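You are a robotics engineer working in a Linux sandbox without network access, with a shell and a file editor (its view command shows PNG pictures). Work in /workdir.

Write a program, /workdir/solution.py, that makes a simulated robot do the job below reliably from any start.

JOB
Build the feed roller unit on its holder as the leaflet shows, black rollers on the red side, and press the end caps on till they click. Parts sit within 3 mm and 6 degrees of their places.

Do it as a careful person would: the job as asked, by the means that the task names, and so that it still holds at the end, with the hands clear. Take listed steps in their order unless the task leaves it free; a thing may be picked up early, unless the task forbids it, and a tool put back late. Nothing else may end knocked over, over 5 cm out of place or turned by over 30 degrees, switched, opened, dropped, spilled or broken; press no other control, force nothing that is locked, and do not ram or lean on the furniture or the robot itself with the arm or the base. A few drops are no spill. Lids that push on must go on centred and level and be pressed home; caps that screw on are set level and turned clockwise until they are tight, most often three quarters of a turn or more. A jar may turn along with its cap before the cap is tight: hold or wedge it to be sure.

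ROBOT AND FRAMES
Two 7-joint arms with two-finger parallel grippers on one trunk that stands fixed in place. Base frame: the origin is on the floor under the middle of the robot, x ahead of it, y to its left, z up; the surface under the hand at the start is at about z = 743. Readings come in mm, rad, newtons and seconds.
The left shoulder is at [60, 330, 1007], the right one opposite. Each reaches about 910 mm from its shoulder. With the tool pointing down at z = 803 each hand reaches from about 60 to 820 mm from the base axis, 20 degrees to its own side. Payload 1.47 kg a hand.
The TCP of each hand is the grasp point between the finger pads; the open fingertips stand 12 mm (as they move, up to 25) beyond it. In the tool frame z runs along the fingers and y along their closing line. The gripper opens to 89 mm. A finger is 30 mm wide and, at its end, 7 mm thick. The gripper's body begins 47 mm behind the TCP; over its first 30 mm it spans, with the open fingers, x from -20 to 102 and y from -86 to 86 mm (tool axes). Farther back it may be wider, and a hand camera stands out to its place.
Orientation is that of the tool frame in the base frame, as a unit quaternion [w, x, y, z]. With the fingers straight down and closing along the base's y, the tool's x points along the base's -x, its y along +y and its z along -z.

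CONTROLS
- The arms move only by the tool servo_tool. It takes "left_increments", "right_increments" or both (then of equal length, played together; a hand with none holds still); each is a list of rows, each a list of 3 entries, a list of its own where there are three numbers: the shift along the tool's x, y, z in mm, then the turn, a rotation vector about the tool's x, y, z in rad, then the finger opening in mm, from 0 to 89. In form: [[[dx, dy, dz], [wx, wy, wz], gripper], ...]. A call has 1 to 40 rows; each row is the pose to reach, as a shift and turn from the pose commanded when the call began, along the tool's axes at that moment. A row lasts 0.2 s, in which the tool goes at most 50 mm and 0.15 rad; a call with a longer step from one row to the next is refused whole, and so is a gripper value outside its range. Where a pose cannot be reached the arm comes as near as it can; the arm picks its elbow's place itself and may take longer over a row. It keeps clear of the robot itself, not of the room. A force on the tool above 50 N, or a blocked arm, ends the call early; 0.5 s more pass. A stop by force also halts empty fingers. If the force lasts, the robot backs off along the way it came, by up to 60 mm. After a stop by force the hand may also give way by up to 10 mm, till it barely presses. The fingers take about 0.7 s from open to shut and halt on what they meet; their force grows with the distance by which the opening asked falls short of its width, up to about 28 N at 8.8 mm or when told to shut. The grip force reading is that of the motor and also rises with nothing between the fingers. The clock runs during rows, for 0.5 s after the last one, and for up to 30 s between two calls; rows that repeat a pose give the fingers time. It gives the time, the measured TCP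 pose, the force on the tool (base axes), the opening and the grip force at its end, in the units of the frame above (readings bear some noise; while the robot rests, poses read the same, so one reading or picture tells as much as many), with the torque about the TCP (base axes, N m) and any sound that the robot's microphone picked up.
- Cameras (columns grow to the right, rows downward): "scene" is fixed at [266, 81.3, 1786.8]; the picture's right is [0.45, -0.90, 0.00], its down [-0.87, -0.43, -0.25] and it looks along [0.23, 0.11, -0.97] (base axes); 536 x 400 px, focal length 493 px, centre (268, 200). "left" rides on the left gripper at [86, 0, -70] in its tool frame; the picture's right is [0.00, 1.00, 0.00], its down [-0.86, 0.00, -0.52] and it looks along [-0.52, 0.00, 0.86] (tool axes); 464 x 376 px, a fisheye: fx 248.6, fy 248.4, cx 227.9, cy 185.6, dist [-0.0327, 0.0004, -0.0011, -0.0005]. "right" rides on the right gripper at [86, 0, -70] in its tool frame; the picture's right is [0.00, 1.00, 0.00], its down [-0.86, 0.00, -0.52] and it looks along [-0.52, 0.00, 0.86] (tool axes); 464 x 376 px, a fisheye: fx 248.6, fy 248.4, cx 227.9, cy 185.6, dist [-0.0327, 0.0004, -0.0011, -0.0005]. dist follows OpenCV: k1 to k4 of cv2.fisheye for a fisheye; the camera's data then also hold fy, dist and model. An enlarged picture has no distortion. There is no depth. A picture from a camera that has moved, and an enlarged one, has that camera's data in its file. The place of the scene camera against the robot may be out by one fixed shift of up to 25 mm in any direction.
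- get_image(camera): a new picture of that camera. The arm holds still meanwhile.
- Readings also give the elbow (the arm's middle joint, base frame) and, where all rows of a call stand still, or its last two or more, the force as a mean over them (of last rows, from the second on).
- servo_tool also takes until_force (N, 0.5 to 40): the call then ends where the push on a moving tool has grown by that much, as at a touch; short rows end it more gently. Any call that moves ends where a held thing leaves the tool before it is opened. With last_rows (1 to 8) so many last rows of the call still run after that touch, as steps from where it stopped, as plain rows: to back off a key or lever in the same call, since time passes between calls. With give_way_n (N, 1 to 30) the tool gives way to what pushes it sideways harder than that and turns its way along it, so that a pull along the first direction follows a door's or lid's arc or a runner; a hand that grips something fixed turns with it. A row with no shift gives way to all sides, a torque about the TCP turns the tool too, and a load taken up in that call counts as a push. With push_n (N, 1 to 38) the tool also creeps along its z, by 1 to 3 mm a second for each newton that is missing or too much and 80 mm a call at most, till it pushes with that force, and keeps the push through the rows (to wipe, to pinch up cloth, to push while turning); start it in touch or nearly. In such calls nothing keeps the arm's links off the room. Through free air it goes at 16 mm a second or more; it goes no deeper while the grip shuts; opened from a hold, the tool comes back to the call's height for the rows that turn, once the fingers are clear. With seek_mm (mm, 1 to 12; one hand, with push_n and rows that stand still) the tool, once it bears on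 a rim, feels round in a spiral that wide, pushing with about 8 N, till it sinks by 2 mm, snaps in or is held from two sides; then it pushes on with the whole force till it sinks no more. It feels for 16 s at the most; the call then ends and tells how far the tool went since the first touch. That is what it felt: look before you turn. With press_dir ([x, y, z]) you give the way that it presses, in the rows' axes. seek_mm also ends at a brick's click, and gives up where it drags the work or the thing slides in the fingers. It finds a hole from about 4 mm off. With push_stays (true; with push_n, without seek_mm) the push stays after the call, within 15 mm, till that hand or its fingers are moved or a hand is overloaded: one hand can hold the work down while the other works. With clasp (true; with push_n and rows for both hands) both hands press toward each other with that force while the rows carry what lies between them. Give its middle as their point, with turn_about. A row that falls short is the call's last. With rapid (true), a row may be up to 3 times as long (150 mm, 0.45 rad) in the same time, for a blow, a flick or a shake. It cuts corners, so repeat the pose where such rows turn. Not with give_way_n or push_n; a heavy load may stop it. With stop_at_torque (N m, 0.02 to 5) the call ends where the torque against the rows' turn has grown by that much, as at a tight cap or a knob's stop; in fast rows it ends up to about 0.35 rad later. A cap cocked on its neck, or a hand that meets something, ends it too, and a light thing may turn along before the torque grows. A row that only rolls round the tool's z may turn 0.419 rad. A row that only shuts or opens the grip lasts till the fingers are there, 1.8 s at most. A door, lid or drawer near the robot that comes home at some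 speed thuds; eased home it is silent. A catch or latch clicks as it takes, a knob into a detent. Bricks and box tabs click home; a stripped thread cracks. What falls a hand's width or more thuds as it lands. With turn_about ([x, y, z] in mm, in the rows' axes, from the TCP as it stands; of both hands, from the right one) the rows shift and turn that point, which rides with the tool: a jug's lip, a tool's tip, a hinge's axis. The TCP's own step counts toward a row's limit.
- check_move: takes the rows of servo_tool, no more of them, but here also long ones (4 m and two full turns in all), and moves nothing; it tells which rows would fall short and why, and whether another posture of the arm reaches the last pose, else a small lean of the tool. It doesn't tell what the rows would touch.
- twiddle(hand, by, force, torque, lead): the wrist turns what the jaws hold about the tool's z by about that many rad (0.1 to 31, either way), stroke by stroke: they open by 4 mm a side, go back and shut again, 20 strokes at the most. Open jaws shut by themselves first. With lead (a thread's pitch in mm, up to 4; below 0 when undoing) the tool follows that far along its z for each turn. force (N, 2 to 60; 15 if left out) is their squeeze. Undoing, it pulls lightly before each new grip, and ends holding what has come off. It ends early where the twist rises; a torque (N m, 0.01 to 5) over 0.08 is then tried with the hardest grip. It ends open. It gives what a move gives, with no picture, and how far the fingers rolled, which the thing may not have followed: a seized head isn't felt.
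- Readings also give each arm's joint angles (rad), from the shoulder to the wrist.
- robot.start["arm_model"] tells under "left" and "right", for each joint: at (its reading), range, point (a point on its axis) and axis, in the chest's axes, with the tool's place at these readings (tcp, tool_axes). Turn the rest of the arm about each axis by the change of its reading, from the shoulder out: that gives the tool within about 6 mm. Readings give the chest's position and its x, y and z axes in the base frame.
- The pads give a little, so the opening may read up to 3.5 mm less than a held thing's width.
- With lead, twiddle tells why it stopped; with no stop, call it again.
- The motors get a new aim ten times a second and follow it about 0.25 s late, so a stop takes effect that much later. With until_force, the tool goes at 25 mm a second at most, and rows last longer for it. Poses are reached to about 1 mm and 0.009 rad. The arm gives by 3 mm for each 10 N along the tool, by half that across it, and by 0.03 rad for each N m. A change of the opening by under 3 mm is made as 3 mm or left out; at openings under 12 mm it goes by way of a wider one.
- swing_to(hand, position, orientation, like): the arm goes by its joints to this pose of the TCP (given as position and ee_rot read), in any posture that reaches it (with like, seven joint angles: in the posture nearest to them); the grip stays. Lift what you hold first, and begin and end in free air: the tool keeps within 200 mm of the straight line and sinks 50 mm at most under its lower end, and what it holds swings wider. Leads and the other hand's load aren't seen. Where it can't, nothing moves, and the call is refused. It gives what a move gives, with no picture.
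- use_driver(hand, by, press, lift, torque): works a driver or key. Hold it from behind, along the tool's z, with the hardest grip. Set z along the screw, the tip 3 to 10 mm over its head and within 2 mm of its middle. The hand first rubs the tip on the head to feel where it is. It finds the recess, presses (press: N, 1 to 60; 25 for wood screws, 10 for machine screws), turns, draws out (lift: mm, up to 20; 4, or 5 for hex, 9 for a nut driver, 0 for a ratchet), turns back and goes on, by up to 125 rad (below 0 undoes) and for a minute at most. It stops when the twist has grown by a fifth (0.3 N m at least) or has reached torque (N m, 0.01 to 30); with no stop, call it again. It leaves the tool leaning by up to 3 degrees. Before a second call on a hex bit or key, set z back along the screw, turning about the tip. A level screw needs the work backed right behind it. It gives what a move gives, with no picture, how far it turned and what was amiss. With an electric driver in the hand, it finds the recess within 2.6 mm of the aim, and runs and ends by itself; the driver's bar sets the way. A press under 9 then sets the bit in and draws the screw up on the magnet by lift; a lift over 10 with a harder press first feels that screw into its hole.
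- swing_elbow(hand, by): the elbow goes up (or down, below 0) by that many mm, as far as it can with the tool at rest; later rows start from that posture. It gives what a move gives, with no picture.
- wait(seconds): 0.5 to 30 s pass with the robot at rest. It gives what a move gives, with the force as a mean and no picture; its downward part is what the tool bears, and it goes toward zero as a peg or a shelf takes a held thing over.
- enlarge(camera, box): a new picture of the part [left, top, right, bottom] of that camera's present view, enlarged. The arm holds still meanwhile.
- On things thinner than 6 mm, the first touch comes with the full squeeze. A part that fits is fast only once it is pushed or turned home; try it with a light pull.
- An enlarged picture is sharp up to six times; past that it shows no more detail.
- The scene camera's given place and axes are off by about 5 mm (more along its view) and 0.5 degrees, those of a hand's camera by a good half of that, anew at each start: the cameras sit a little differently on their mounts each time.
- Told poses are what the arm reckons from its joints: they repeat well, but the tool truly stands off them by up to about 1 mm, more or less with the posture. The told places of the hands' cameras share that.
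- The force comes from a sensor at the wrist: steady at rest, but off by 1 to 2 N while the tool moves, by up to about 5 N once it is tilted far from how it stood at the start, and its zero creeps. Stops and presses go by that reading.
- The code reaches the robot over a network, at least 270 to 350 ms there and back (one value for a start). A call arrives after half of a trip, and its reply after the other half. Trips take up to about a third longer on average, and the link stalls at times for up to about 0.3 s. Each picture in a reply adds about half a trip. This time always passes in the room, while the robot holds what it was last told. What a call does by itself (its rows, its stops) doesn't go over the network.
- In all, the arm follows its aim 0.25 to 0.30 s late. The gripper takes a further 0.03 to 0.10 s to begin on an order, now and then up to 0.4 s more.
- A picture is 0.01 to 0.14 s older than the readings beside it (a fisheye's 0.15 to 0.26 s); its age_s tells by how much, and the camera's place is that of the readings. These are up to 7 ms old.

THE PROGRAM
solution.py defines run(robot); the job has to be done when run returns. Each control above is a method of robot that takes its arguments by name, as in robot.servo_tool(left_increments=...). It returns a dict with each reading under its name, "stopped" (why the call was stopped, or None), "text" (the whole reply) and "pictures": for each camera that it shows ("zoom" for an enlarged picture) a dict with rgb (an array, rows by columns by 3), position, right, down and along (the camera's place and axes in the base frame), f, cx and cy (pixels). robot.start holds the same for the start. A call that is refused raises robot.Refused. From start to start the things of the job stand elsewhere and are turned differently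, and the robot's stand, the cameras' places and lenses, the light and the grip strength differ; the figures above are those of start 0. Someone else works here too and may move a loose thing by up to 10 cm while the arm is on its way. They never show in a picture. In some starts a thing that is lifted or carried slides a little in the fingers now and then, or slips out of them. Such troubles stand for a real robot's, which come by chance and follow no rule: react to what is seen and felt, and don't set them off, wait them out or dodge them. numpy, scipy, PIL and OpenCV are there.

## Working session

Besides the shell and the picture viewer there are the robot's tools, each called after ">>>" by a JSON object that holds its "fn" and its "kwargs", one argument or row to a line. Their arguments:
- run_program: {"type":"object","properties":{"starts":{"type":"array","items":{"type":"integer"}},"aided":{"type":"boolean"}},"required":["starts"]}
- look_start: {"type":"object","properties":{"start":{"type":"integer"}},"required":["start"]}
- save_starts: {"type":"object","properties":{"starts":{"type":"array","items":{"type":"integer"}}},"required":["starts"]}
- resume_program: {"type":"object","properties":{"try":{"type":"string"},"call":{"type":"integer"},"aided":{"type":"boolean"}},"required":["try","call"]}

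Start 0 reads:
clock: 0.0
left_position: [367.7, 280.5, 1097.6]
left_ee_rot: [0.0, 0.0, 1.0, 0.0]
left_force: [0.0, 0.0, 0.0]
left_ft_torque: [0.0, 0.0, 0.0]
left_width: 88.7
left_gripper_force: 0.2
left_joint angles: [1.098, -0.742, -0.6, 2.154, -0.393, 1.63, -2.536]
left_elbow: [11.0, 491.0, 1251.9]
right_position: [454.2, -89.9, 1001.0]
right_ee_rot: [0.0, 0.0, 1.0, 0.001]
right_force: [0.0, 0.0, 0.0]
right_ft_torque: [0.0, 0.0, 0.0]
right_width: 88.7
right_gripper_force: 0.0
right_joint angles: [0.459, -0.049, 0.087, 1.997, 0.005, 1.192, -2.597]
right_elbow: [92.1, -308.9, 1302.0]
chest position: [-0.1, 0.0, 1007.1]
chest axes: [[1.0, 0.0002, 0.0], [-0.0002, 1.0, 0.0], [0.0, 0.0, 1.0]]
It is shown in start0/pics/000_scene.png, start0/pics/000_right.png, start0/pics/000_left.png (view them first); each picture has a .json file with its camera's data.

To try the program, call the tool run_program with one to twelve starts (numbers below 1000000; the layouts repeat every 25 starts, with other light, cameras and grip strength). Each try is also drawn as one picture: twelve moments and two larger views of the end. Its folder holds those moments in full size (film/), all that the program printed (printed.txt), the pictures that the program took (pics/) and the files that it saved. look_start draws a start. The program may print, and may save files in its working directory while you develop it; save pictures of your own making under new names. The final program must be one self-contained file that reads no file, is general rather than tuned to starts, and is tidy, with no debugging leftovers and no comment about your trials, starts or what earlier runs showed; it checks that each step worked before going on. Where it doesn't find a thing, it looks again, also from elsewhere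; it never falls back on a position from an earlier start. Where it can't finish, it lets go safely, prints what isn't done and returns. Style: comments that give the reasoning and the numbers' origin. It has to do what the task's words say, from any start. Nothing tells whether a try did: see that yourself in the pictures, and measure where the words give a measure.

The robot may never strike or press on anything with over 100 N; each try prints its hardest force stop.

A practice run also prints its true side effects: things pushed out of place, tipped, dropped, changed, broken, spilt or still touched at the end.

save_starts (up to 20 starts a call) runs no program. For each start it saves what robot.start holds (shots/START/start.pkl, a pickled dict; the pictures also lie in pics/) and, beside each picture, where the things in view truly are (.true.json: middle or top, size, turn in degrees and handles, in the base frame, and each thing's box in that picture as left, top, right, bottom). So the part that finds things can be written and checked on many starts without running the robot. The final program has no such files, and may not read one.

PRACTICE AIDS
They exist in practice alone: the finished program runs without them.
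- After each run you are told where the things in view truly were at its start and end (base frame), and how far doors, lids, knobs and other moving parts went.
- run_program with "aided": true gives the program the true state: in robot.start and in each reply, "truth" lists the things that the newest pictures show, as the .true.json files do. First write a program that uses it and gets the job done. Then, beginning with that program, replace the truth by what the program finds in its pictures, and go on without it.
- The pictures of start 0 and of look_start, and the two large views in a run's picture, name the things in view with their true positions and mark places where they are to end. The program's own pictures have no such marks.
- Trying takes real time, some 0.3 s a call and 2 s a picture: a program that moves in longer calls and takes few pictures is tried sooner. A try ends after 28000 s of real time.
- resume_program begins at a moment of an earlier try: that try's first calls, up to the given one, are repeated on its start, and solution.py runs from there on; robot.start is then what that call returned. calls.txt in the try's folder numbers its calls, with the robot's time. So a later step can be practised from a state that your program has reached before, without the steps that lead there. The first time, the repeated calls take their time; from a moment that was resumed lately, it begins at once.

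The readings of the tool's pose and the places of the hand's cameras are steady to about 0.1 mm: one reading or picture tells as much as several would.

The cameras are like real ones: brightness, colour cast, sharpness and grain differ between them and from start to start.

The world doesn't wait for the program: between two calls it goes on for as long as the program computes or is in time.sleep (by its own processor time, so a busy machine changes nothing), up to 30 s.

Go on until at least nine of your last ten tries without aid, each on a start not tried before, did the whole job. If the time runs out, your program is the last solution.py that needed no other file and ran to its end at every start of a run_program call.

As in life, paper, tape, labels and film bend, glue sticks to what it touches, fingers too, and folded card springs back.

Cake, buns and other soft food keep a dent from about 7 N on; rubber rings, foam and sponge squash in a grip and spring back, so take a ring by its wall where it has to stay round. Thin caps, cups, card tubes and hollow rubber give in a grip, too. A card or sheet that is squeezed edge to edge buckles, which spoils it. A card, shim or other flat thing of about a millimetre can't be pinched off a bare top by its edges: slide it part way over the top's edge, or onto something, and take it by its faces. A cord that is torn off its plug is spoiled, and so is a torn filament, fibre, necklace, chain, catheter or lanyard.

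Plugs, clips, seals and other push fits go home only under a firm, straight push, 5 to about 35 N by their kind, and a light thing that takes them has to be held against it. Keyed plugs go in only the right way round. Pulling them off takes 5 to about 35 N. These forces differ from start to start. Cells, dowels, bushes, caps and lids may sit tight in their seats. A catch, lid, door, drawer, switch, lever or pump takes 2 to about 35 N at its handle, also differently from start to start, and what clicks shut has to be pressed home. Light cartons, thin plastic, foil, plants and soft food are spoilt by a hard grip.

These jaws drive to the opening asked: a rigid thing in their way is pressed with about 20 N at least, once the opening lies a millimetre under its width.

```bash
cd /workdir && ls -laR . | head -50 && cat start0/pics/*.json; nproc; python3 -c "import cv2, scipy, numpy; print(cv2.__version__, scipy.__version__, numpy.__version__)"
```

```text
.:
total 16
drwxr-xr-x  4 agent agent 4096 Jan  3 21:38 .
drwxr-xr-x 22 root  root  4096 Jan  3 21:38 ..
drwxr-xr-x  2 agent agent 4096 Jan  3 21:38 pics
drwxr-xr-x  3 agent agent 4096 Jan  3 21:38 start0

./pics:
total 8
drwxr-xr-x 2 agent agent 4096 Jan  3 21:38 .
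drwxr-xr-x 4 agent agent 4096 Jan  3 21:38 ..

./start0:
total 12
drwxr-xr-x 3 agent agent 4096 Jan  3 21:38 .
drwxr-xr-x 4 agent agent 4096 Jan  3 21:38 ..
drwxr-xr-x 2 agent agent 4096 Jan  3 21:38 pics

./start0/pics:
total 864
drwxr-xr-x 2 agent agent   4096 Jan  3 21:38 .
drwxr-xr-x 3 agent agent   4096 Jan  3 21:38 ..
-rw-r--r-- 1 agent agent    271 Jan  1  1970 000_left.json
-rw-r--r-- 1 agent agent 247741 Jan  1  1970 000_left.png
-rw-r--r-- 1 agent agent    270 Jan  1  1970 000_right.json
-rw-r--r-- 1 agent agent 263471 Jan  1  1970 000_right.png
-rw-r--r-- 1 agent agent    193 Jan  1  1970 000_scene.json
-rw-r--r-- 1 agent agent 346025 Jan  1  1970 000_scene.png
{"position": [281.1, 281.0, 1166.6], "right": [-0.0007, 1.0, 0.0003], "down": [0.8564, 0.0005, 0.5163], "along": [0.5163, 0.0007, -0.8564], "f": 248.6, "cx": 227.9, "cy": 185.6, "fy": 248.4, "dist": [-0.0327, 0.0004, -0.0011, -0.0005], "model": "fisheye", "age_s": 0.214}{"position": [368.0, -89.0, 1071.0], "right": [0.0005, 1.0, 0.0014], "down": [0.8564, -0.0011, 0.5163], "along": [0.5164, 0.001, -0.8564], "f": 248.6, "cx": 227.9, "cy": 185.6, "fy": 248.4, "dist": [-0.0327, 0.0004, -0.0011, -0.0005], "model": "fisheye", "age_s": 0.176}{"position": [266.0, 81.3, 1786.8], "right": [0.4456, -0.8952, 0.0], "down": [-0.866, -0.431, -0.2535], "along": [0.2269, 0.1129, -0.9673], "f": 492.9, "cx": 268.0, "cy": 200.0, "age_s": 0.027}2
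4.12.0 1.16.1 2.3.5
```

View /workdir/start0/pics/000_scene.png

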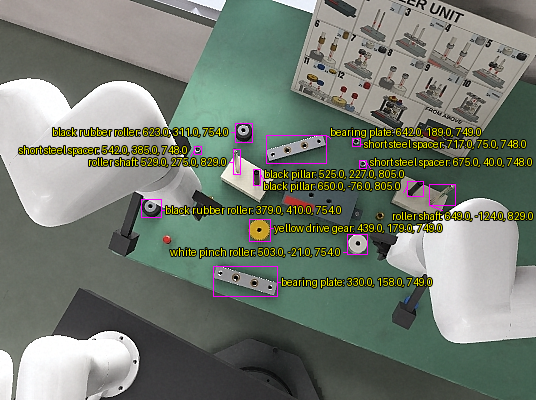

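View /workdir/start0/pics/000_right.png

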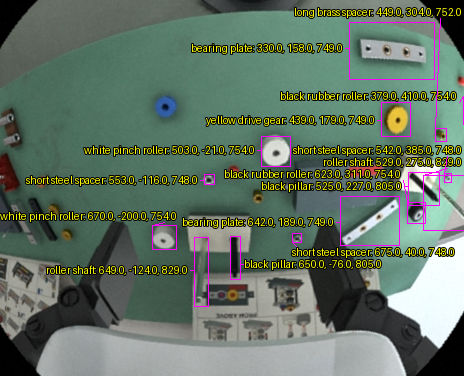

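View /workdir/start0/pics/000_left.png

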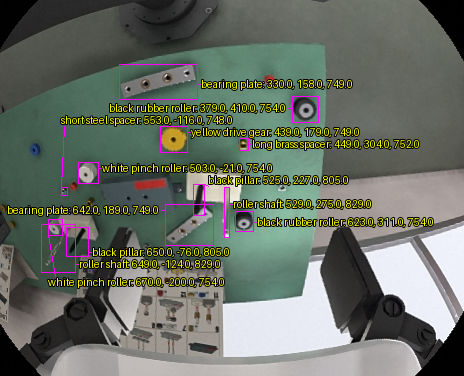

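>>> {"fn": "save_starts", "kwargs": {
  "starts": [0,1,2,3,4,5,6,7,8,9,10,11,12,13,14,15,16,17,18,19]
}}

```text
shots/0: start.pkl, pics/000_scene.true.json, pics/000_right.true.json, pics/000_left.true.json
shots/1: start.pkl, pics/000_scene.true.json, pics/000_right.true.json, pics/000_left.true.json
shots/2: start.pkl, pics/000_scene.true.json, pics/000_right.true.json, pics/000_left.true.json
shots/3: start.pkl, pics/000_scene.true.json, pics/000_right.true.json, pics/000_left.true.json
shots/4: start.pkl, pics/000_scene.true.json, pics/000_right.true.json, pics/000_left.true.json
shots/5: start.pkl, pics/000_scene.true.json, pics/000_right.true.json, pics/000_left.true.json
shots/6: start.pkl, pics/000_scene.true.json, pics/000_right.true.json, pics/000_left.true.json
shots/7: start.pkl, pics/000_scene.true.json, pics/000_right.true.json, pics/000_left.true.json
shots/8: start.pkl, pics/000_scene.true.json, pics/000_right.true.json, pics/000_left.true.json
shots/9: start.pkl, pics/000_scene.true.json, pics/000_right.true.json, pics/000_left.true.json
shots/10: start.pkl, pics/000_scene.true.json, pics/000_right.true.json, pics/000_left.true.json
shots/11: start.pkl, pics/000_scene.true.json, pics/000_right.true.json, pics/000_left.true.json
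shots/12: start.pkl, pics/000_scene.true.json, pics/000_right.true.json, pics/000_left.true.json
shots/13: start.pkl, pics/000_scene.true.json, pics/000_right.true.json, pics/000_left.true.json
shots/14: start.pkl, pics/000_scene.true.json, pics/000_right.true.json, pics/000_left.true.json
shots/15: start.pkl, pics/000_scene.true.json, pics/000_right.true.json, pics/000_left.true.json
shots/16: start.pkl, pics/000_scene.true.json, pics/000_right.true.json, pics/000_left.true.json
shots/17: start.pkl, pics/000_scene.true.json, pics/000_right.true.json, pics/000_left.true.json
shots/18: start.pkl, pics/000_scene.true.json, pics/000_right.true.json, pics/000_left.true.json
shots/19: start.pkl, pics/000_scene.true.json, pics/000_right.true.json, pics/000_left.true.json
```

>>> {"fn": "save_starts", "kwargs": {
  "starts": [20,21,22,23,24]
}}

```text
shots/20: start.pkl, pics/000_scene.true.json, pics/000_right.true.json, pics/000_left.true.json
shots/21: start.pkl, pics/000_scene.true.json, pics/000_right.true.json, pics/000_left.true.json
shots/22: start.pkl, pics/000_scene.true.json, pics/000_right.true.json, pics/000_left.true.json
shots/23: start.pkl, pics/000_scene.true.json, pics/000_right.true.json, pics/000_left.true.json
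shots/24: start.pkl, pics/000_scene.true.json, pics/000_right.true.json, pics/000_left.true.json
```

```bash
cd /workdir && ls shots/0 shots/0/pics; cat shots/0/pics/000_scene.true.json; echo; cat shots/0/pics/000_right.true.json; echo; python3 -c "
import pickle
s=pickle.load(open('shots/0/start.pkl','rb'))
for k,v in s.items():
    if k=='pictures':
        for c,p in v.items(): print(c,{a:(b if a!='rgb' else b.shape) for a,b in p.items()})
    else: print(k,repr(v))
"; pip list 2>/dev/null
```

```text
shots/0:
pics
start.pkl

shots/0/pics:
000_left.json
000_left.png
000_left.true.json
000_right.json
000_right.png
000_right.true.json
000_scene.json
000_scene.png
000_scene.true.json
{"time_s": 0.0, "things": [{"name": "roller shaft", "centre": [529.0, 275.0, 829.0], "size": [9.0, 9.0, 148.0], "yaw": -95.0, "tilt": 0, "foot_top_z": [755.0, 903.0], "box": [233, 149, 240, 174]}, {"name": "black pillar", "centre": [525.0, 227.0, 805.0], "size": [12.0, 12.0, 101.0], "yaw": -95.0, "tilt": 0, "foot_top_z": [755.0, 856.0], "box": [253, 169, 260, 185]}, {"name": "bearing plate", "centre": [330.0, 158.0, 749.0], "size": [132.0, 26.0, 12.0], "yaw": -80.0, "tilt": 0, "foot_top_z": [743.0, 755.0], "box": [213, 266, 277, 296]}, {"name": "short steel spacer", "centre": [542.0, 385.0, 748.0], "size": [15.0, 15.0, 10.0], "yaw": 103.0, "tilt": 0, "foot_top_z": [743.0, 753.0], "box": [194, 146, 201, 154]}, {"name": "black rubber roller", "centre": [379.0, 410.0, 754.0], "size": [39.0, 39.0, 22.0], "yaw": -98.0, "tilt": 0, "foot_top_z": [743.0, 765.0], "box": [141, 199, 161, 217]}, {"name": "short steel spacer", "centre": [675.0, 40.0, 748.0], "size": [15.0, 15.0, 10.0], "yaw": 62.0, "tilt": 0, "foot_top_z": [743.0, 753.0], "box": [359, 160, 366, 168]}, {"name": "black rubber roller", "centre":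 [623.0, 311.0, 754.0], "size": [39.0, 39.0, 22.0], "yaw": 162.0, "tilt": 0, "foot_top_z": [743.0, 765.0], "box": [235, 123, 252, 142]}, {"name": "long brass spacer", "centre": [449.0, 304.0, 752.0], "size": [15.0, 15.0, 18.0], "yaw": 10.0, "tilt": 0, "foot_top_z": [743.0, 761.0]}, {"name": "yellow drive gear", "centre": [439.0, 179.0, 749.0], "size": [44.0, 44.0, 12.0], "yaw": 46.0, "tilt": 0, "foot_top_z": [743.0, 755.0], "box": [249, 219, 270, 241]}, {"name": "roller shaft", "centre": [649.0, -124.0, 829.0], "size": [9.0, 9.0, 148.0], "yaw": -90.0, "tilt": 0, "foot_top_z": [755.0, 903.0], "box": [429, 184, 455, 205]}, {"name": "black pillar", "centre": [650.0, -76.0, 805.0], "size": [12.0, 12.0, 101.0], "yaw": -90.0, "tilt": 0, "foot_top_z": [755.0, 856.0], "box": [407, 181, 423, 196]}, {"name": "bearing plate", "centre": [642.0, 189.0, 749.0], "size": [132.0, 26.0, 12.0], "yaw": 133.0, "tilt": 0, "foot_top_z": [743.0, 755.0], "box": [266, 135, 326, 163]}, {"name": "short steel spacer", "centre": [717.0, 75.0, 748.0], "size": [15.0, 15.0, 10.0], "yaw": 19.0, "tilt": 0, "foot_top_z": [743.0, 753.0], "box": [352, 138, 360, 146]}, {"name": "white pinch roller", "centre": [503.0, -21.0, 754.0], "size": [39.0, 39.0, 22.0], "yaw": -53.0, "tilt": 0, "foot_top_z": [743.0, 765.0], "box": [347, 234, 367, 254]}, {"name": "short steel spacer", "centre": [553.0, -116.0, 748.0], "size": [15.0, 15.0, 10.0], "yaw": -70.0, "tilt": 0, "foot_top_z": [743.0, 753.0]}, {"name": "white pinch roller", "centre": [670.0, -200.0, 754.0], "size": [39.0, 39.0, 22.0], "yaw": -123.0, "tilt": 0, "foot_top_z": [743.0, 765.0]}]}
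{"time_s": 0.0, "things": [{"name": "roller shaft", "centre": [529.0, 275.0, 829.0], "size": [9.0, 9.0, 148.0], "yaw": -95.0, "tilt": 0, "foot_top_z": [755.0, 903.0], "box": [423, 175, 471, 230]}, {"name": "black pillar", "centre": [525.0, 227.0, 805.0], "size": [12.0, 12.0, 101.0], "yaw": -95.0, "tilt": 0, "foot_top_z": [755.0, 856.0], "box": [408, 172, 439, 205]}, {"name": "bearing plate", "centre": [330.0, 158.0, 749.0], "size": [132.0, 26.0, 12.0], "yaw": -80.0, "tilt": 0, "foot_top_z": [743.0, 755.0], "box": [349, 22, 434, 79]}, {"name": "short steel spacer", "centre": [542.0, 385.0, 748.0], "size": [15.0, 15.0, 10.0], "yaw": 103.0, "tilt": 0, "foot_top_z": [743.0, 753.0], "box": [444, 173, 451, 182]}, {"name": "black rubber roller", "centre": [379.0, 410.0, 754.0], "size": [39.0, 39.0, 22.0], "yaw": -98.0, "tilt": 0, "foot_top_z": [743.0, 765.0], "box": [463, 96, 484, 124]}, {"name": "short steel spacer", "centre": [675.0, 40.0, 748.0], "size": [15.0, 15.0, 10.0], "yaw": 62.0, "tilt": 0, "foot_top_z": [743.0, 753.0], "box": [292, 233, 301, 242]}, {"name": "black rubber roller", "centre": [623.0, 311.0, 754.0], "size": [39.0, 39.0, 22.0], "yaw": 162.0, "tilt": 0, "foot_top_z": [743.0, 765.0], "box": [407, 202, 425, 223]}, {"name": "long brass spacer", "centre": [449.0, 304.0, 752.0], "size": [15.0, 15.0, 18.0], "yaw": 10.0, "tilt": 0, "foot_top_z": [743.0, 761.0], "box": [435, 128, 446, 141]}, {"name": "yellow drive gear", "centre": [439.0, 179.0, 749.0], "size": [44.0, 44.0, 12.0], "yaw": 46.0, "tilt": 0, "foot_top_z": [743.0, 755.0], "box": [381, 102, 410, 136]}, {"name": "roller shaft", "centre": [649.0, -124.0, 829.0], "size": [9.0, 9.0, 148.0], "yaw": -90.0, "tilt": 0, "foot_top_z": [755.0, 903.0], "box": [194, 237, 208, 306]}, {"name": "black pillar", "centre":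 [650.0, -76.0, 805.0], "size": [12.0, 12.0, 101.0], "yaw": -90.0, "tilt": 0, "foot_top_z": [755.0, 856.0], "box": [230, 236, 240, 279]}, {"name": "bearing plate", "centre": [642.0, 189.0, 749.0], "size": [132.0, 26.0, 12.0], "yaw": 133.0, "tilt": 0, "foot_top_z": [743.0, 755.0], "box": [340, 196, 399, 245]}, {"name": "short steel spacer", "centre": [717.0, 75.0, 748.0], "size": [15.0, 15.0, 10.0], "yaw": 19.0, "tilt": 0, "foot_top_z": [743.0, 753.0]}, {"name": "white pinch roller", "centre": [503.0, -21.0, 754.0], "size": [39.0, 39.0, 22.0], "yaw": -53.0, "tilt": 0, "foot_top_z": [743.0, 765.0], "box": [261, 136, 290, 166]}, {"name": "short steel spacer", "centre": [553.0, -116.0, 748.0], "size": [15.0, 15.0, 10.0], "yaw": -70.0, "tilt": 0, "foot_top_z": [743.0, 753.0], "box": [204, 174, 214, 184]}, {"name": "white pinch roller", "centre": [670.0, -200.0, 754.0], "size": [39.0, 39.0, 22.0], "yaw": -123.0, "tilt": 0, "foot_top_z": [743.0, 765.0], "box": [152, 225, 176, 249]}]}
stopped None
text 'clock: 0.0\nleft_position: [367.7, 280.5, 1097.6]\nleft_ee_rot: [0.0, 0.0, 1.0, 0.0]\nleft_force: [0.0, 0.0, 0.0]\nleft_ft_torque: [0.0, 0.0, 0.0]\nleft_width: 88.7\nleft_gripper_force: 0.2\nleft_joint angles: [1.098, -0.742, -0.6, 2.154, -0.393, 1.63, -2.536]\nleft_elbow: [11.0, 491.0, 1251.9]\nright_position: [454.2, -89.9, 1001.0]\nright_ee_rot: [0.0, 0.0, 1.0, 0.001]\nright_force: [0.0, 0.0, 0.0]\nright_ft_torque: [0.0, 0.0, 0.0]\nright_width: 88.7\nright_gripper_force: 0.0\nright_joint angles: [0.459, -0.049, 0.087, 1.997, 0.005, 1.192, -2.597]\nright_elbow: [92.1, -308.9, 1302.0]\nchest position: [-0.1, 0.0, 1007.1]\nchest axes: [[1.0, 0.0002, 0.0], [-0.0002, 1.0, 0.0], [0.0, 0.0, 1.0]]'
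clock 0.0
left_position [367.7, 280.5, 1097.6]
left_ee_rot [0.0, 0.0, 1.0, 0.0]
left_force [0.0, 0.0, 0.0]
left_ft_torque [0.0, 0.0, 0.0]
left_width 88.7
left_gripper_force 0.2
left_joint angles [1.098, -0.742, -0.6, 2.154, -0.393, 1.63, -2.536]
left_elbow [11.0, 491.0, 1251.9]
right_position [454.2, -89.9, 1001.0]
right_ee_rot [0.0, 0.0, 1.0, 0.001]
right_force [0.0, 0.0, 0.0]
right_ft_torque [0.0, 0.0, 0.0]
right_width 88.7
right_gripper_force 0.0
right_joint angles [0.459, -0.049, 0.087, 1.997, 0.005, 1.192, -2.597]
right_elbow [92.1, -308.9, 1302.0]
chest position [-0.1, 0.0, 1007.1]
chest axes [[1.0, 0.0002, 0.0], [-0.0002, 1.0, 0.0], [0.0, 0.0, 1.0]]
scene {'position': array([ 266. ,   81.3, 1786.8]), 'right': array([ 0.4456, -0.8952,  0.    ]), 'down': array([-0.866 , -0.431 , -0.2535]), 'along': array([ 0.2269,  0.1129, -0.9673]), 'f': 492.9, 'cx': 268.0, 'cy': 200.0, 'age_s': 0.027, 'rgb': (400, 536, 3)}
right {'position': array([ 368.,  -89., 1071.]), 'right': array([5.0e-04, 1.0e+00, 1.4e-03]), 'down': array([ 0.8564, -0.0011,  0.5163]), 'along': array([ 0.5164,  0.001 , -0.8564]), 'f': 248.6, 'cx': 227.9, 'cy': 185.6, 'fy': 248.4, 'dist': array([-0.0327,  0.0004, -0.0011, -0.0005]), 'model': 'fisheye', 'age_s': 0.176, 'rgb': (376, 464, 3)}
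left {'position': array([ 281.1,  281. , 1166.6]), 'right': array([-7.e-04,  1.e+00,  3.e-04]), 'down': array([8.564e-01, 5.000e-04, 5.163e-01]), 'along': array([ 5.163e-01,  7.000e-04, -8.564e-01]), 'f': 248.6, 'cx': 227.9, 'cy': 185.6, 'fy': 248.4, 'dist': array([-0.0327,  0.0004, -0.0011, -0.0005]), 'model': 'fisheye', 'age_s': 0.214, 'rgb': (376, 464, 3)}
arm_model {'left': {'at': [1.09729, -0.74176, -0.60022, 2.15304, -0.39322, 1.63084, -2.53649], 'range': [[-3.05433, 3.05433], [-2.02458, 2.05949], [-3.05433, 3.05433], [-0.05236, 3.15905], [-3.05433, 3.05433], [-1.65806, 3.10669], [-3.05433, 3.05433]], 'point': [[60.0, 330.0, 0.0], [60.0, 330.0, 0.0], [-30.3, 506.2, 216.0], [10.7, 491.3, 245.3], [305.2, 323.6, 337.4], [305.2, 323.6, 337.4], [367.8, 280.5, 240.4]], 'axis': [[0.0, 0.0, -1.0], [0.89, 0.456, 0.0], [0.308, -0.6013, -0.7373], [0.5445, 0.7469, -0.3816], [-0.821, 0.5678, -0.0602], [0.5688, 0.8225, 0.0009], [-0.0007, -0.0006, 1.0]], 'slides': [False, False, False, False, False, False, False], 'tcp': [367.9, 280.6, 90.6], 'tool_axes': [[-1.0, -0.0002, -0.0007], [-0.0002, 1.0, 0.0006], [0.0007, 0.0006, -1.0]]}, 'right': {'at': [0.45832, -0.04852, 0.08674, 1.99735, 0.00541, 1.19136, -2.59757], 'range': [[-3.05433, 3.05433], [-2.02458, 2.05949], [-3.05433, 3.05433], [-0.05236, 3.15905], [-3.05433, 3.05433], [-1.65806, 3.10669], [-3.05433, 3.05433]], 'point': [[60.0, -330.0, 0.0], [60.0, -330.0, 0.0], [47.2, -336.3, 292.7], [92.1, -309.1, 295.2], [388.9, -129.5, 240.7], [388.9, -129.5, 240.7], [454.0, -90.1, 143.8]], 'axis': [[0.0, 0.0, 1.0], [-0.4425, 0.8968, 0.0], [-0.0435, -0.0215, 0.9988], [-0.5184, 0.8552, -0.0042], [0.7955, 0.4804, -0.3693], [-0.5167, 0.8562, 0.0008], [0.0006, 0.0013, -1.0]], 'slides': [False, False, False, False, False, False, False], 'tcp':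 [454.1, -89.9, -6.0], 'tool_axes': [[-1.0, 0.001, -0.0006], [0.001, 1.0, 0.0013], [0.0006, 0.0013, -1.0]]}}
```

View /workdir/tmp/scenes0.png

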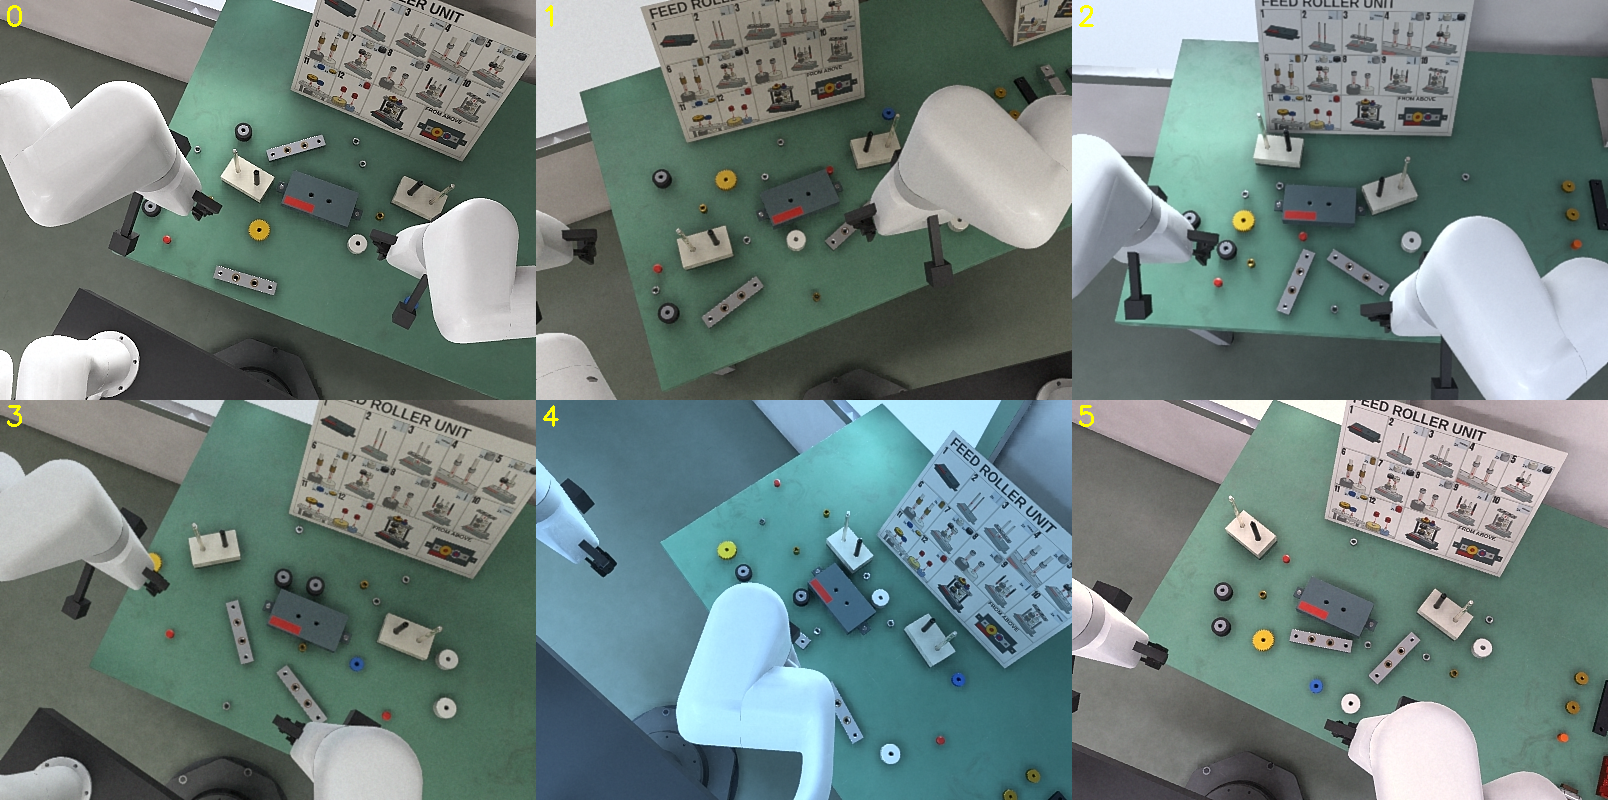

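View /workdir/tmp/scenes1.png

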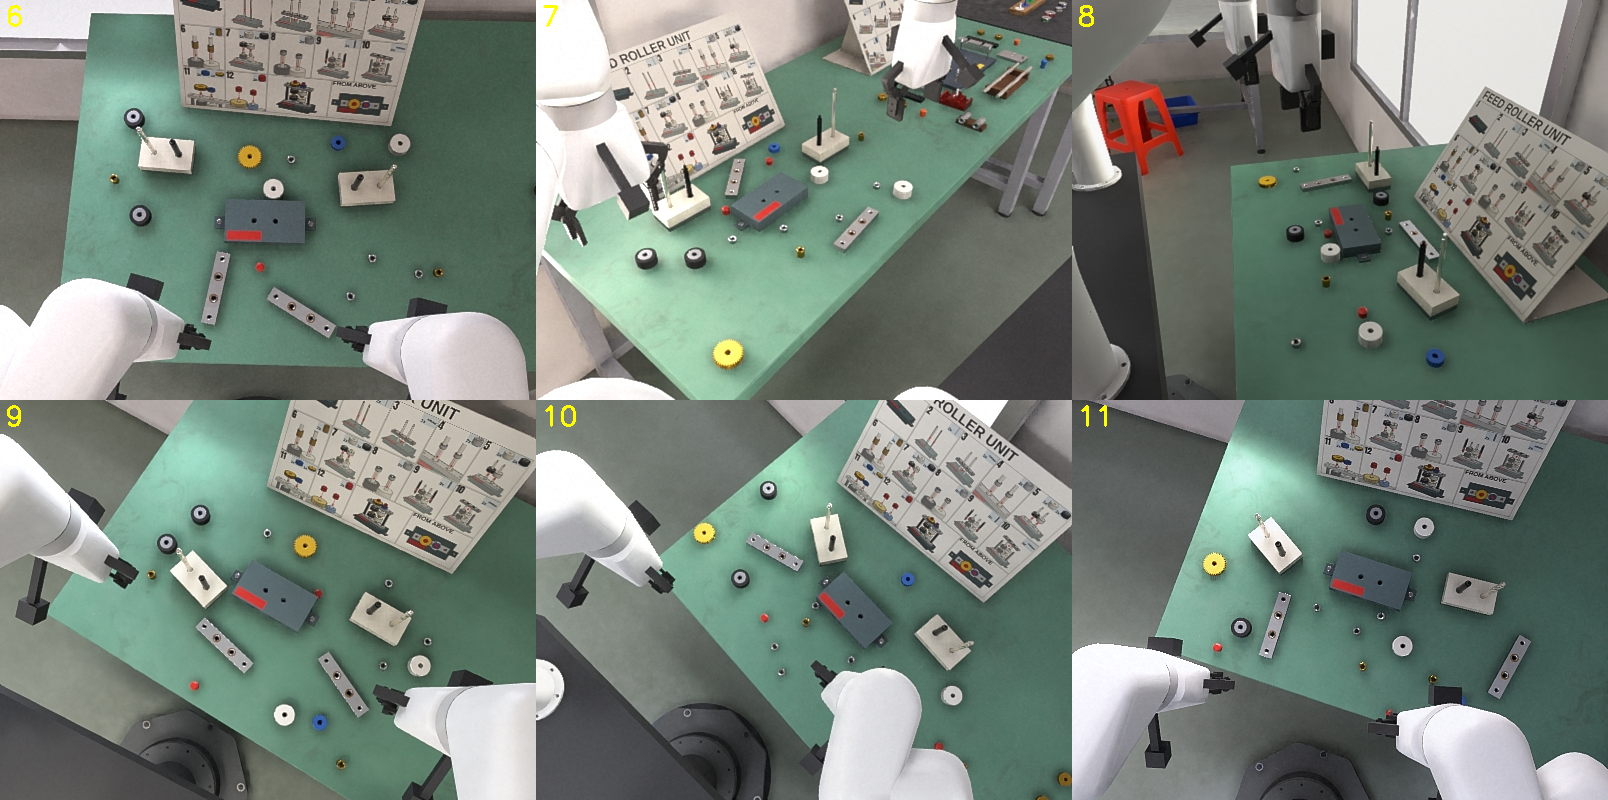

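View /workdir/tmp/scenes2.png

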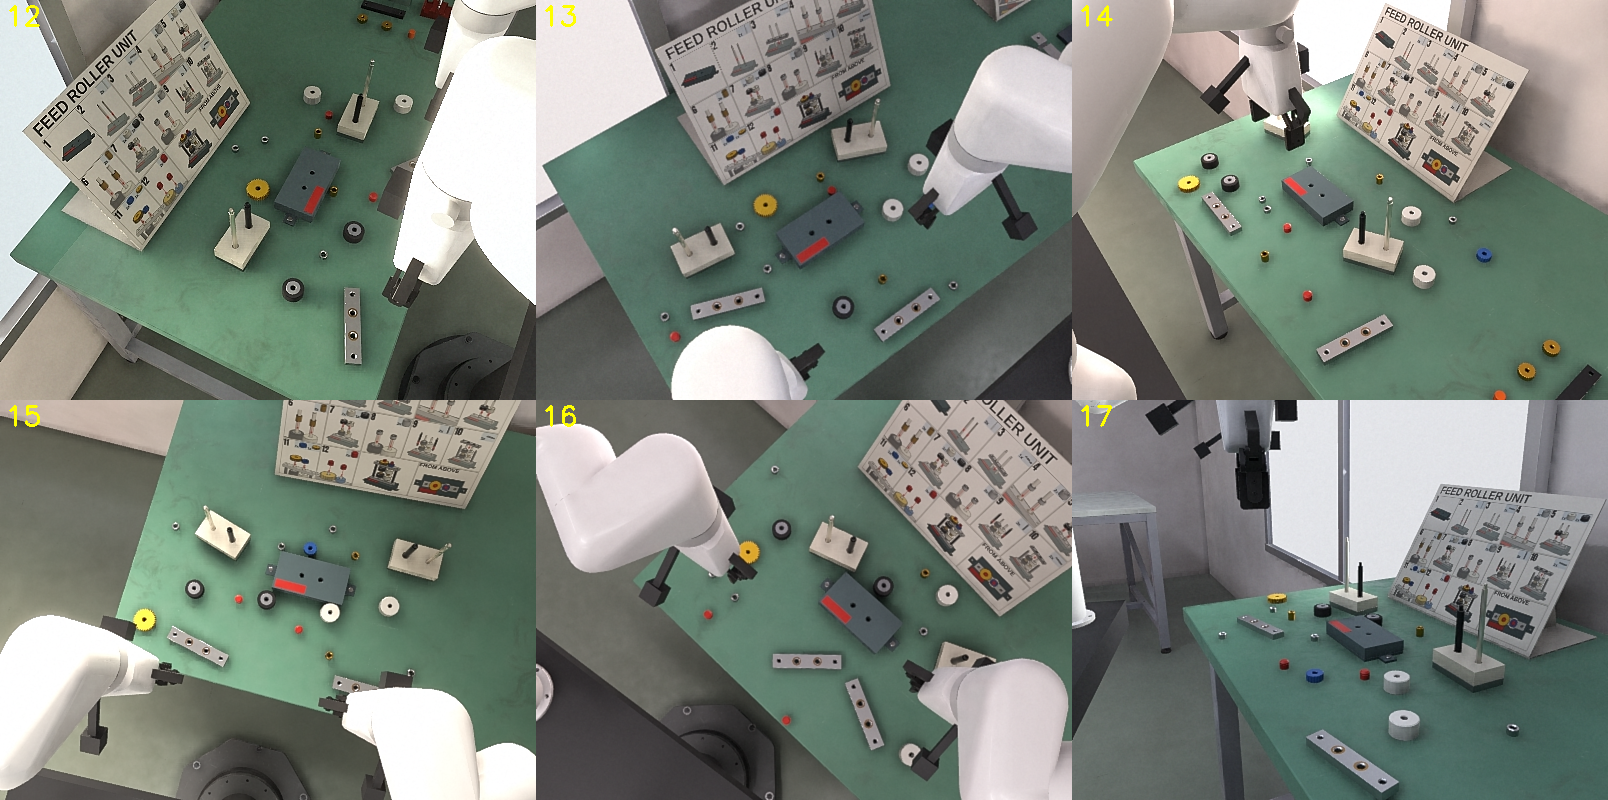

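View /workdir/tmp/scenes3.png

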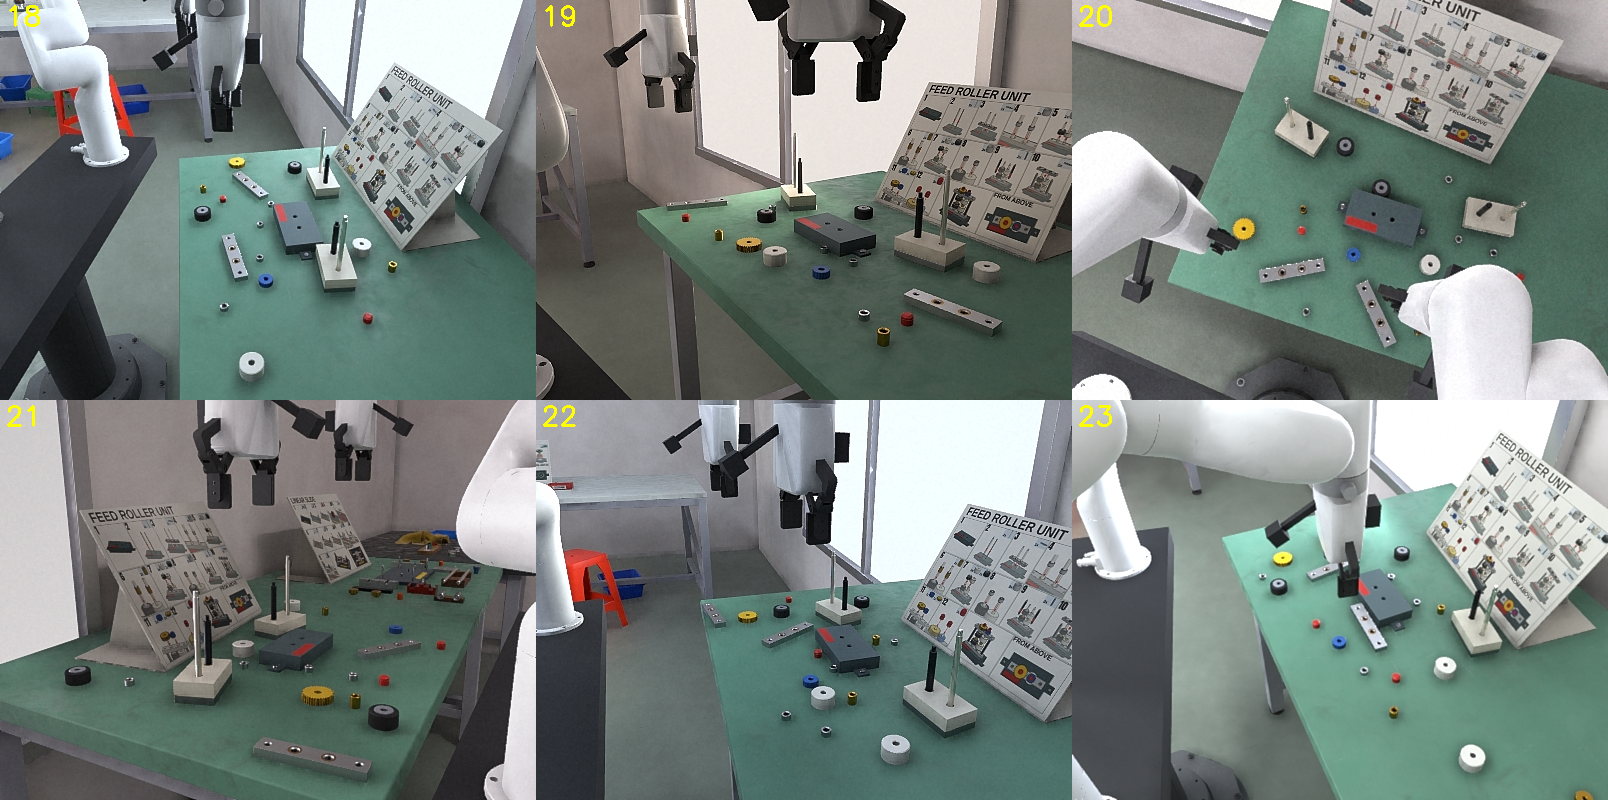

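```bash
cd /workdir && python3 -c "
import json,collections
names=collections.defaultdict(list)
for i in range(25):
    t=json.load(open(f'shots/{i}/pics/000_scene.true.json'))
    for th in t['things']:
        names[th['name']].append(th)
    print(i,len(t['things']),[k for k in t if k not in('things','time_s')],end='; ')
import numpy as np
print()
for n,l in names.items():
    c=np.array([x.get('centre',x.get('top')) for x in l])
    print(n,len(l),c.min(0),c.max(0),set(tuple(x['size']) for x in l),set(k for x in l for k in x))
"
```

```text
0 16 []; 1 16 []; 2 16 []; 3 16 []; 4 16 []; 5 16 []; 6 16 []; 7 16 []; 8 16 []; 9 16 []; 10 16 []; 11 16 []; 12 16 []; 13 16 []; 14 16 []; 15 16 []; 16 16 []; 17 16 []; 18 16 []; 19 16 []; 20 16 []; 21 16 []; 22 16 []; 23 16 []; 24 16 []; 
roller shaft 50 [ 514. -474.  819.] [811. 377. 836.] {(9.0, 9.0, 148.0)} {'box', 'name', 'tilt', 'size', 'centre', 'yaw', 'foot_top_z'}
black pillar 50 [ 517. -426.  795.] [805. 329. 812.] {(12.0, 12.0, 101.0)} {'box', 'name', 'tilt', 'size', 'centre', 'yaw', 'foot_top_z'}
bearing plate 50 [ 298. -577.  739.] [768. 374. 755.] {(132.0, 26.0, 12.0)} {'box', 'name', 'tilt', 'size', 'centre', 'yaw', 'foot_top_z'}
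short steel spacer 100 [ 337. -504.  738.] [808. 385. 754.] {(15.0, 15.0, 10.0)} {'box', 'name', 'tilt', 'size', 'centre', 'yaw', 'foot_top_z'}
black rubber roller 50 [ 258. -231.  744.] [799. 442. 760.] {(39.0, 39.0, 22.0)} {'box', 'name', 'tilt', 'size', 'centre', 'yaw', 'foot_top_z'}
long brass spacer 25 [ 309. -284.  742.] [820. 441. 758.] {(15.0, 15.0, 18.0)} {'box', 'name', 'tilt', 'size', 'centre', 'yaw', 'foot_top_z'}
yellow drive gear 25 [ 365. -200.  739.] [746. 448. 755.] {(44.0, 44.0, 12.0)} {'box', 'name', 'tilt', 'size', 'centre', 'yaw', 'foot_top_z'}
white pinch roller 50 [ 364. -555.  744.] [843. 138. 760.] {(39.0, 39.0, 22.0)} {'box', 'name', 'tilt', 'size', 'centre', 'yaw', 'foot_top_z'}
```

```bash
cd /workdir && cat > solution.py <<'EOF'
import numpy as np
def run(robot):
    for r in range(2):
        for c in range(3):
            x0=183+c*75; y0=5+r*63
            o=robot.enlarge(camera="scene",box=[x0,y0,x0+90,y0+67])
    print(o['text'])
    for c,p in o['pictures'].items(): print(c,{a:(b if a!='rgb' else b.shape) for a,b in p.items()})
    o=robot.enlarge(camera="left",box=[150,150,300,280])
    print(o['text'])
    for c,p in o['pictures'].items(): print(c,{a:(b if a!='rgb' else b.shape) for a,b in p.items()})
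    o=robot.servo_tool(left_increments=[[[0,0,0],[0,0,0],89]])
    print(o['text']); print(o.keys())
    for c,p in o['pictures'].items(): print(c,{a:(b if a!='rgb' else b.shape) for a,b in p.items()})
    print(o.get('truth'))
    print([a for a in dir(robot) if not a.startswith('_')])
EOF
```

```text
(no output)
```

>>> {"fn": "run_program", "kwargs": {
  "starts": [2],
  "aided": true
}}

```text
start 2: the program ran to its end; ended at 4 s after 8 calls; force stops 0; side effects: none; picture: runs/003_start2/film.png
truly, at the start (base frame, mm): roller shaft middle [811.0, 18.0, 820.0], turned -97.0 degrees; black pillar middle [805.0, -29.0, 796.0], turned -97.0 degrees; bearing plate middle [521.0, -49.0, 740.0], turned -22.0 degrees; short steel spacer middle [711.0, 65.0, 739.0], turned -66.0 degrees; black rubber roller middle [586.0, 93.0, 745.0], turned 92.0 degrees; short steel spacer middle [465.0, -124.0, 739.0], turned 141.0 degrees; black rubber roller middle [651.0, 174.0, 745.0], turned -178.0 degrees; long brass spacer middle [557.0, 42.0, 743.0], turned -36.0 degrees; yellow drive gear middle [650.0, 64.0, 740.0], turned -76.0 degrees; roller shaft middle [712.0, -265.0, 820.0], turned -70.0 degrees; black pillar middle [696.0, -219.0, 796.0], turned -70.0 degrees; bearing plate middle [537.0, -172.0, 740.0], turned 56.0 degrees; short steel spacer middle [747.0, -412.0, 739.0], turned 7.0 degrees; white pinch roller middle [435.0, -265.0, 745.0], turned -91.0 degrees; short steel spacer middle [730.0, -8.0, 739.0], turned -16.0 degrees; white pinch roller middle [599.0, -282.0, 745.0], turned 92.0 degrees
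truly, at the end (base frame, mm): roller shaft middle [811.0, 18.0, 820.0], turned -97.0 degrees; black pillar middle [805.0, -29.0, 796.0], turned -97.0 degrees; bearing plate middle [521.0, -49.0, 740.0], turned -22.0 degrees; short steel spacer middle [711.0, 65.0, 739.0], turned -66.0 degrees; black rubber roller middle [586.0, 93.0, 745.0], turned 92.0 degrees; short steel spacer middle [465.0, -124.0, 739.0], turned 141.0 degrees; black rubber roller middle [651.0, 174.0, 745.0], turned -178.0 degrees; long brass spacer middle [557.0, 42.0, 743.0], turned -36.0 degrees; yellow drive gear middle [650.0, 64.0, 740.0], turned -76.0 degrees; roller shaft middle [712.0, -265.0, 820.0], turned -70.0 degrees; black pillar middle [696.0, -219.0, 796.0], turned -70.0 degrees; bearing plate middle [537.0, -172.0, 740.0], turned 56.0 degrees; short steel spacer middle [747.0, -412.0, 739.0], turned 7.0 degrees; white pinch roller middle [435.0, -265.0, 745.0], turned -91.0 degrees; short steel spacer middle [730.0, -8.0, 739.0], turned -16.0 degrees; white pinch roller middle [599.0, -282.0, 745.0], turned 92.0 degrees
e', 'right_joint angles', 'right_elbow', "left joints allow a turn about the tool's z of", 'chest position', 'chest axes', 'truth', 'pictures'])
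[{'name': 'roller shaft', 'centre': [811.0, 18.0, 820.0], 'size': [9.0, 9.0, 148.0], 'yaw': -97.0, 'tilt': 0, 'foot_top_z': [746.0, 894.0]}, {'name': 'black pillar', 'centre': [805.0, -29.0, 796.0], 'size': [12.0, 12.0, 101.0], 'yaw': -97.0, 'tilt': 0, 'foot_top_z': [746.0, 846.0]}, {'name': 'bearing plate', 'centre': [521.0, -49.0, 740.0], 'size': [132.0, 26.0, 12.0], 'yaw': -22.0, 'tilt': 0, 'foot_top_z': [734.0, 746.0]}, {'name': 'short steel spacer', 'centre': [711.0, 65.0, 739.0], 'size': [15.0, 15.0, 10.0], 'yaw': -66.0, 'tilt': 0, 'foot_top_z': [734.0, 744.0]}, {'name': 'black rubber roller', 'centre': [586.0, 93.0, 745.0], 'size': [39.0, 39.0, 22.0], 'yaw': 92.0, 'tilt': 0, 'foot_top_z': [734.0, 756.0]}, {'name': 'short steel spacer', 'centre': [465.0, -124.0, 739.0], 'size': [15.0, 15.0, 10.0], 'yaw': 141.0, 'tilt': 0, 'foot_top_z': [734.0, 744.0]}, {'name': 'black rubber roller', 'centre': [651.0, 174.0, 745.0], 'size': [39.0, 39.0, 22.0], 'yaw': -178.0, 'tilt': 0, 'foot_top_z': [734.0, 756.0]}, {'name': 'long brass spacer', 'centre': [557.0, 42.0, 743.0], 'size': [15.0, 15.0, 18.0], 'yaw': -36.0, 'tilt': 0, 'foot_top_z': [734.0, 752.0]}, {'name': 'yellow drive gear', 'centre': [650.0, 64.0, 740.0], 'size': [44.0, 44.0, 12.0], 'yaw': -76.0, 'tilt': 0, 'foot_top_z': [734.0, 746.0]}, {'name': 'roller shaft', 'centre': [712.0, -265.0, 820.0], 'size': [9.0, 9.0, 148.0], 'yaw': -70.0, 'tilt': 0, 'foot_top_z': [746.0, 894.0]}, {'name': 'black pillar', 'centre': [696.0, -219.0, 796.0], 'size': [12.0, 12.0, 101.0], 'yaw': -70.0, 'tilt': 0, 'foot_top_z': [746.0, 846.0]}, {'name': 'bearing plate', 'centre': [537.0, -172.0, 740.0], 'size': [132.0, 26.0, 12.0], 'yaw': 56.0, 'tilt': 0, 'foot_top_z': [734.0, 746.0]}, {'name': 'short steel spacer', 'centre': [747.0, -412.0, 739.0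], 'size': [15.0, 15.0, 10.0], 'yaw': 7.0, 'tilt': 0, 'foot_top_z': [734.0, 744.0]}, {'name': 'white pinch roller', 'centre': [435.0, -265.0, 745.0], 'size': [39.0, 39.0, 22.0], 'yaw': -91.0, 'tilt': 0, 'foot_top_z': [734.0, 756.0]}, {'name': 'short steel spacer', 'centre': [730.0, -8.0, 739.0], 'size': [15.0, 15.0, 10.0], 'yaw': -16.0, 'tilt': 0, 'foot_top_z': [734.0, 744.0]}, {'name': 'white pinch roller', 'centre': [599.0, -282.0, 745.0], 'size': [39.0, 39.0, 22.0], 'yaw': 92.0, 'tilt': 0, 'foot_top_z': [734.0, 756.0]}]
['Refused', 'start']
```

```bash
cd /workdir && ls runs/003_start2 runs/003_start2/pics runs/003_start2/film; cut -c1-700 runs/003_start2/printed.txt | head -60; cat runs/003_start2/calls.txt; python3 -c "
import cv2,glob,numpy as np
f=sorted(glob.glob('runs/003_start2/pics/*zoom*.png'))
ims=[cv2.imread(x) for x in f[:6]]
print([i.shape for i in ims])
cv2.imwrite('tmp/leaf.png',np.vstack([np.hstack(ims[:3]),np.hstack(ims[3:6])]))
"
```

```text
runs/003_start2:
calls.txt
film
film.png
pics
printed.txt
solution.py

runs/003_start2/film:
00_0s.png
01_0s.png
02_0s.png
03_0s.png
04_0s.png
05_0s.png
06_4s.png
07_4s.png
08_4s.png
09_4s.png
10_4s.png
11_4s.png

runs/003_start2/pics:
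000_left.json
000_left.png
000_right.json
000_right.png
000_scene.json
000_scene.png
001_zoom.json
001_zoom.png
002_zoom.json
002_zoom.png
003_zoom.json
003_zoom.png
004_zoom.json
004_zoom.png
005_zoom.json
005_zoom.png
006_zoom.json
006_zoom.png
007_zoom.json
007_zoom.png
5.96 times; it has an f, cx and cy of its own
zoom {'position': array([ 280.4, -138.1, 1671.8]), 'right': array([-0.0123, -0.9999,  0.    ]), 'down': array([-0.9157,  0.0112, -0.4016]), 'along': array([ 0.4016, -0.0049, -0.9158]), 'f': 2840.2, 'cx': -387.1, 'cy': 786.6, 'age_s': 0.079, 'rgb': (400, 536, 3)}
2.82 times; it has an f, cx and cy of its own
zoom {'position': array([ 409.9,  112.9, 1074.6]), 'right': array([0.    , 1.    , 0.0015]), 'down': array([ 8.568e-01, -8.000e-04,  5.157e-01]), 'along': array([ 0.5157,  0.0012, -0.8568]), 'f': 700.6, 'cx': 241.5, 'cy': 137.9, 'age_s': 0.227, 'rgb': (464, 464, 3)}
clock: 4.3
left_position: [496.7, 112.3, 1005.4]
left_ee_rot: [0.0, 0.0, 1.0, 0.0]
left_force: [0.0, 0.2, -0.2]
left_mean force: [0.0, -0.01, 0.03]
left_ft_torque: [-0.02, 0.0, 0.0]
left_width: 88.8
left_gripper_force: 0.1
left_joint angles: [0.194, 0.04, 0.274, 1.885, -0.012, 1.218, -2.67]
left_elbow: [118.0, 303.9, 1298.0]
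right_position: [393.8, -242.9, 1044.4]
right_ee_rot: [0.0, 0.0, 1.0, 0.0]
right_force: [0.0, 0.0, -0.3]
right_mean force: [0.0, 0.05, -0.11]
right_ft_torque: [0.01, 0.0, 0.0]
right_width: 88.8
right_gripper_force: 0.1
right_joint angles: [1.108, -0.609, -0.649, 2.241, -0.358, 1.419, -2.534]
right_elbow: [28.9, -463.9, 1270.8]
left joints allow a turn about the tool's z of: [0.349, -5.585]
chest position: [-0.1, -0.2, 1007.1]
chest axes: [[1.0, 0.0, 0.0], [0.0, 1.0, 0.0], [0.0, 0.0, 1.0]]
dict_keys(['stopped', 'text', 'clock', 'left_position', 'left_ee_rot', 'left_force', 'left_mean force', 'left_ft_torque', 'left_width', 'left_gripper_force', 'left_joint angles', 'left_elbow', 'right_position', 'right_ee_rot', 'right_force', 'right_mean force', 'right_ft_torque', 'right_width', 'right_gripper_force', 'right_joint angles', 'right_elbow', "left joints allow a turn about the tool's z of", 'chest position', 'chest axes', 'truth', 'pictures'])
[{'name': 'roller shaft', 'centre': [811.0, 18.0, 820.0], 'size': [9.0, 9.0, 148.0], 'yaw': -97.0, 'tilt': 0, 'foot_top_z': [746.0, 894.0]}, {'name': 'black pillar', 'centre': [805.0, -29.0, 796.0], 'size': [12.0, 12.0, 101.0], 'yaw': -97.0, 'tilt': 0, 'foot_top_z': [746.0, 846.0]}, {'name': 'bearing plate', 'centre': [521.0, -49.0, 740.0], 'size': [132.0, 26.0, 12.0], 'yaw': -22.0, 'tilt': 0, 'foot_top_z': [734.0, 746.0]}, {'name': 'short steel spacer', 'centre': [711.0, 65.0, 739.0], 'size': [15.0, 15.0, 10.0], 'yaw': -66.0, 'tilt': 0, 'foot_top_z': [734.0, 744.0]}, {'name': 'black rubber roller', 'centre': [586.0, 93.0, 745.0], 'size': [39.0, 39.0, 22.0], 'yaw': 92.0, 'tilt': 0, 'foot_top
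['Refused', 'start']
1 0.2 s enlarge
2 0.7 s enlarge
3 1.2 s enlarge
4 1.6 s enlarge
5 2.1 s enlarge
6 2.6 s enlarge
7 3.1 s enlarge
8 4.3 s servo_tool
[(400, 536, 3), (400, 536, 3), (400, 536, 3), (400, 536, 3), (400, 536, 3), (400, 536, 3)]
```

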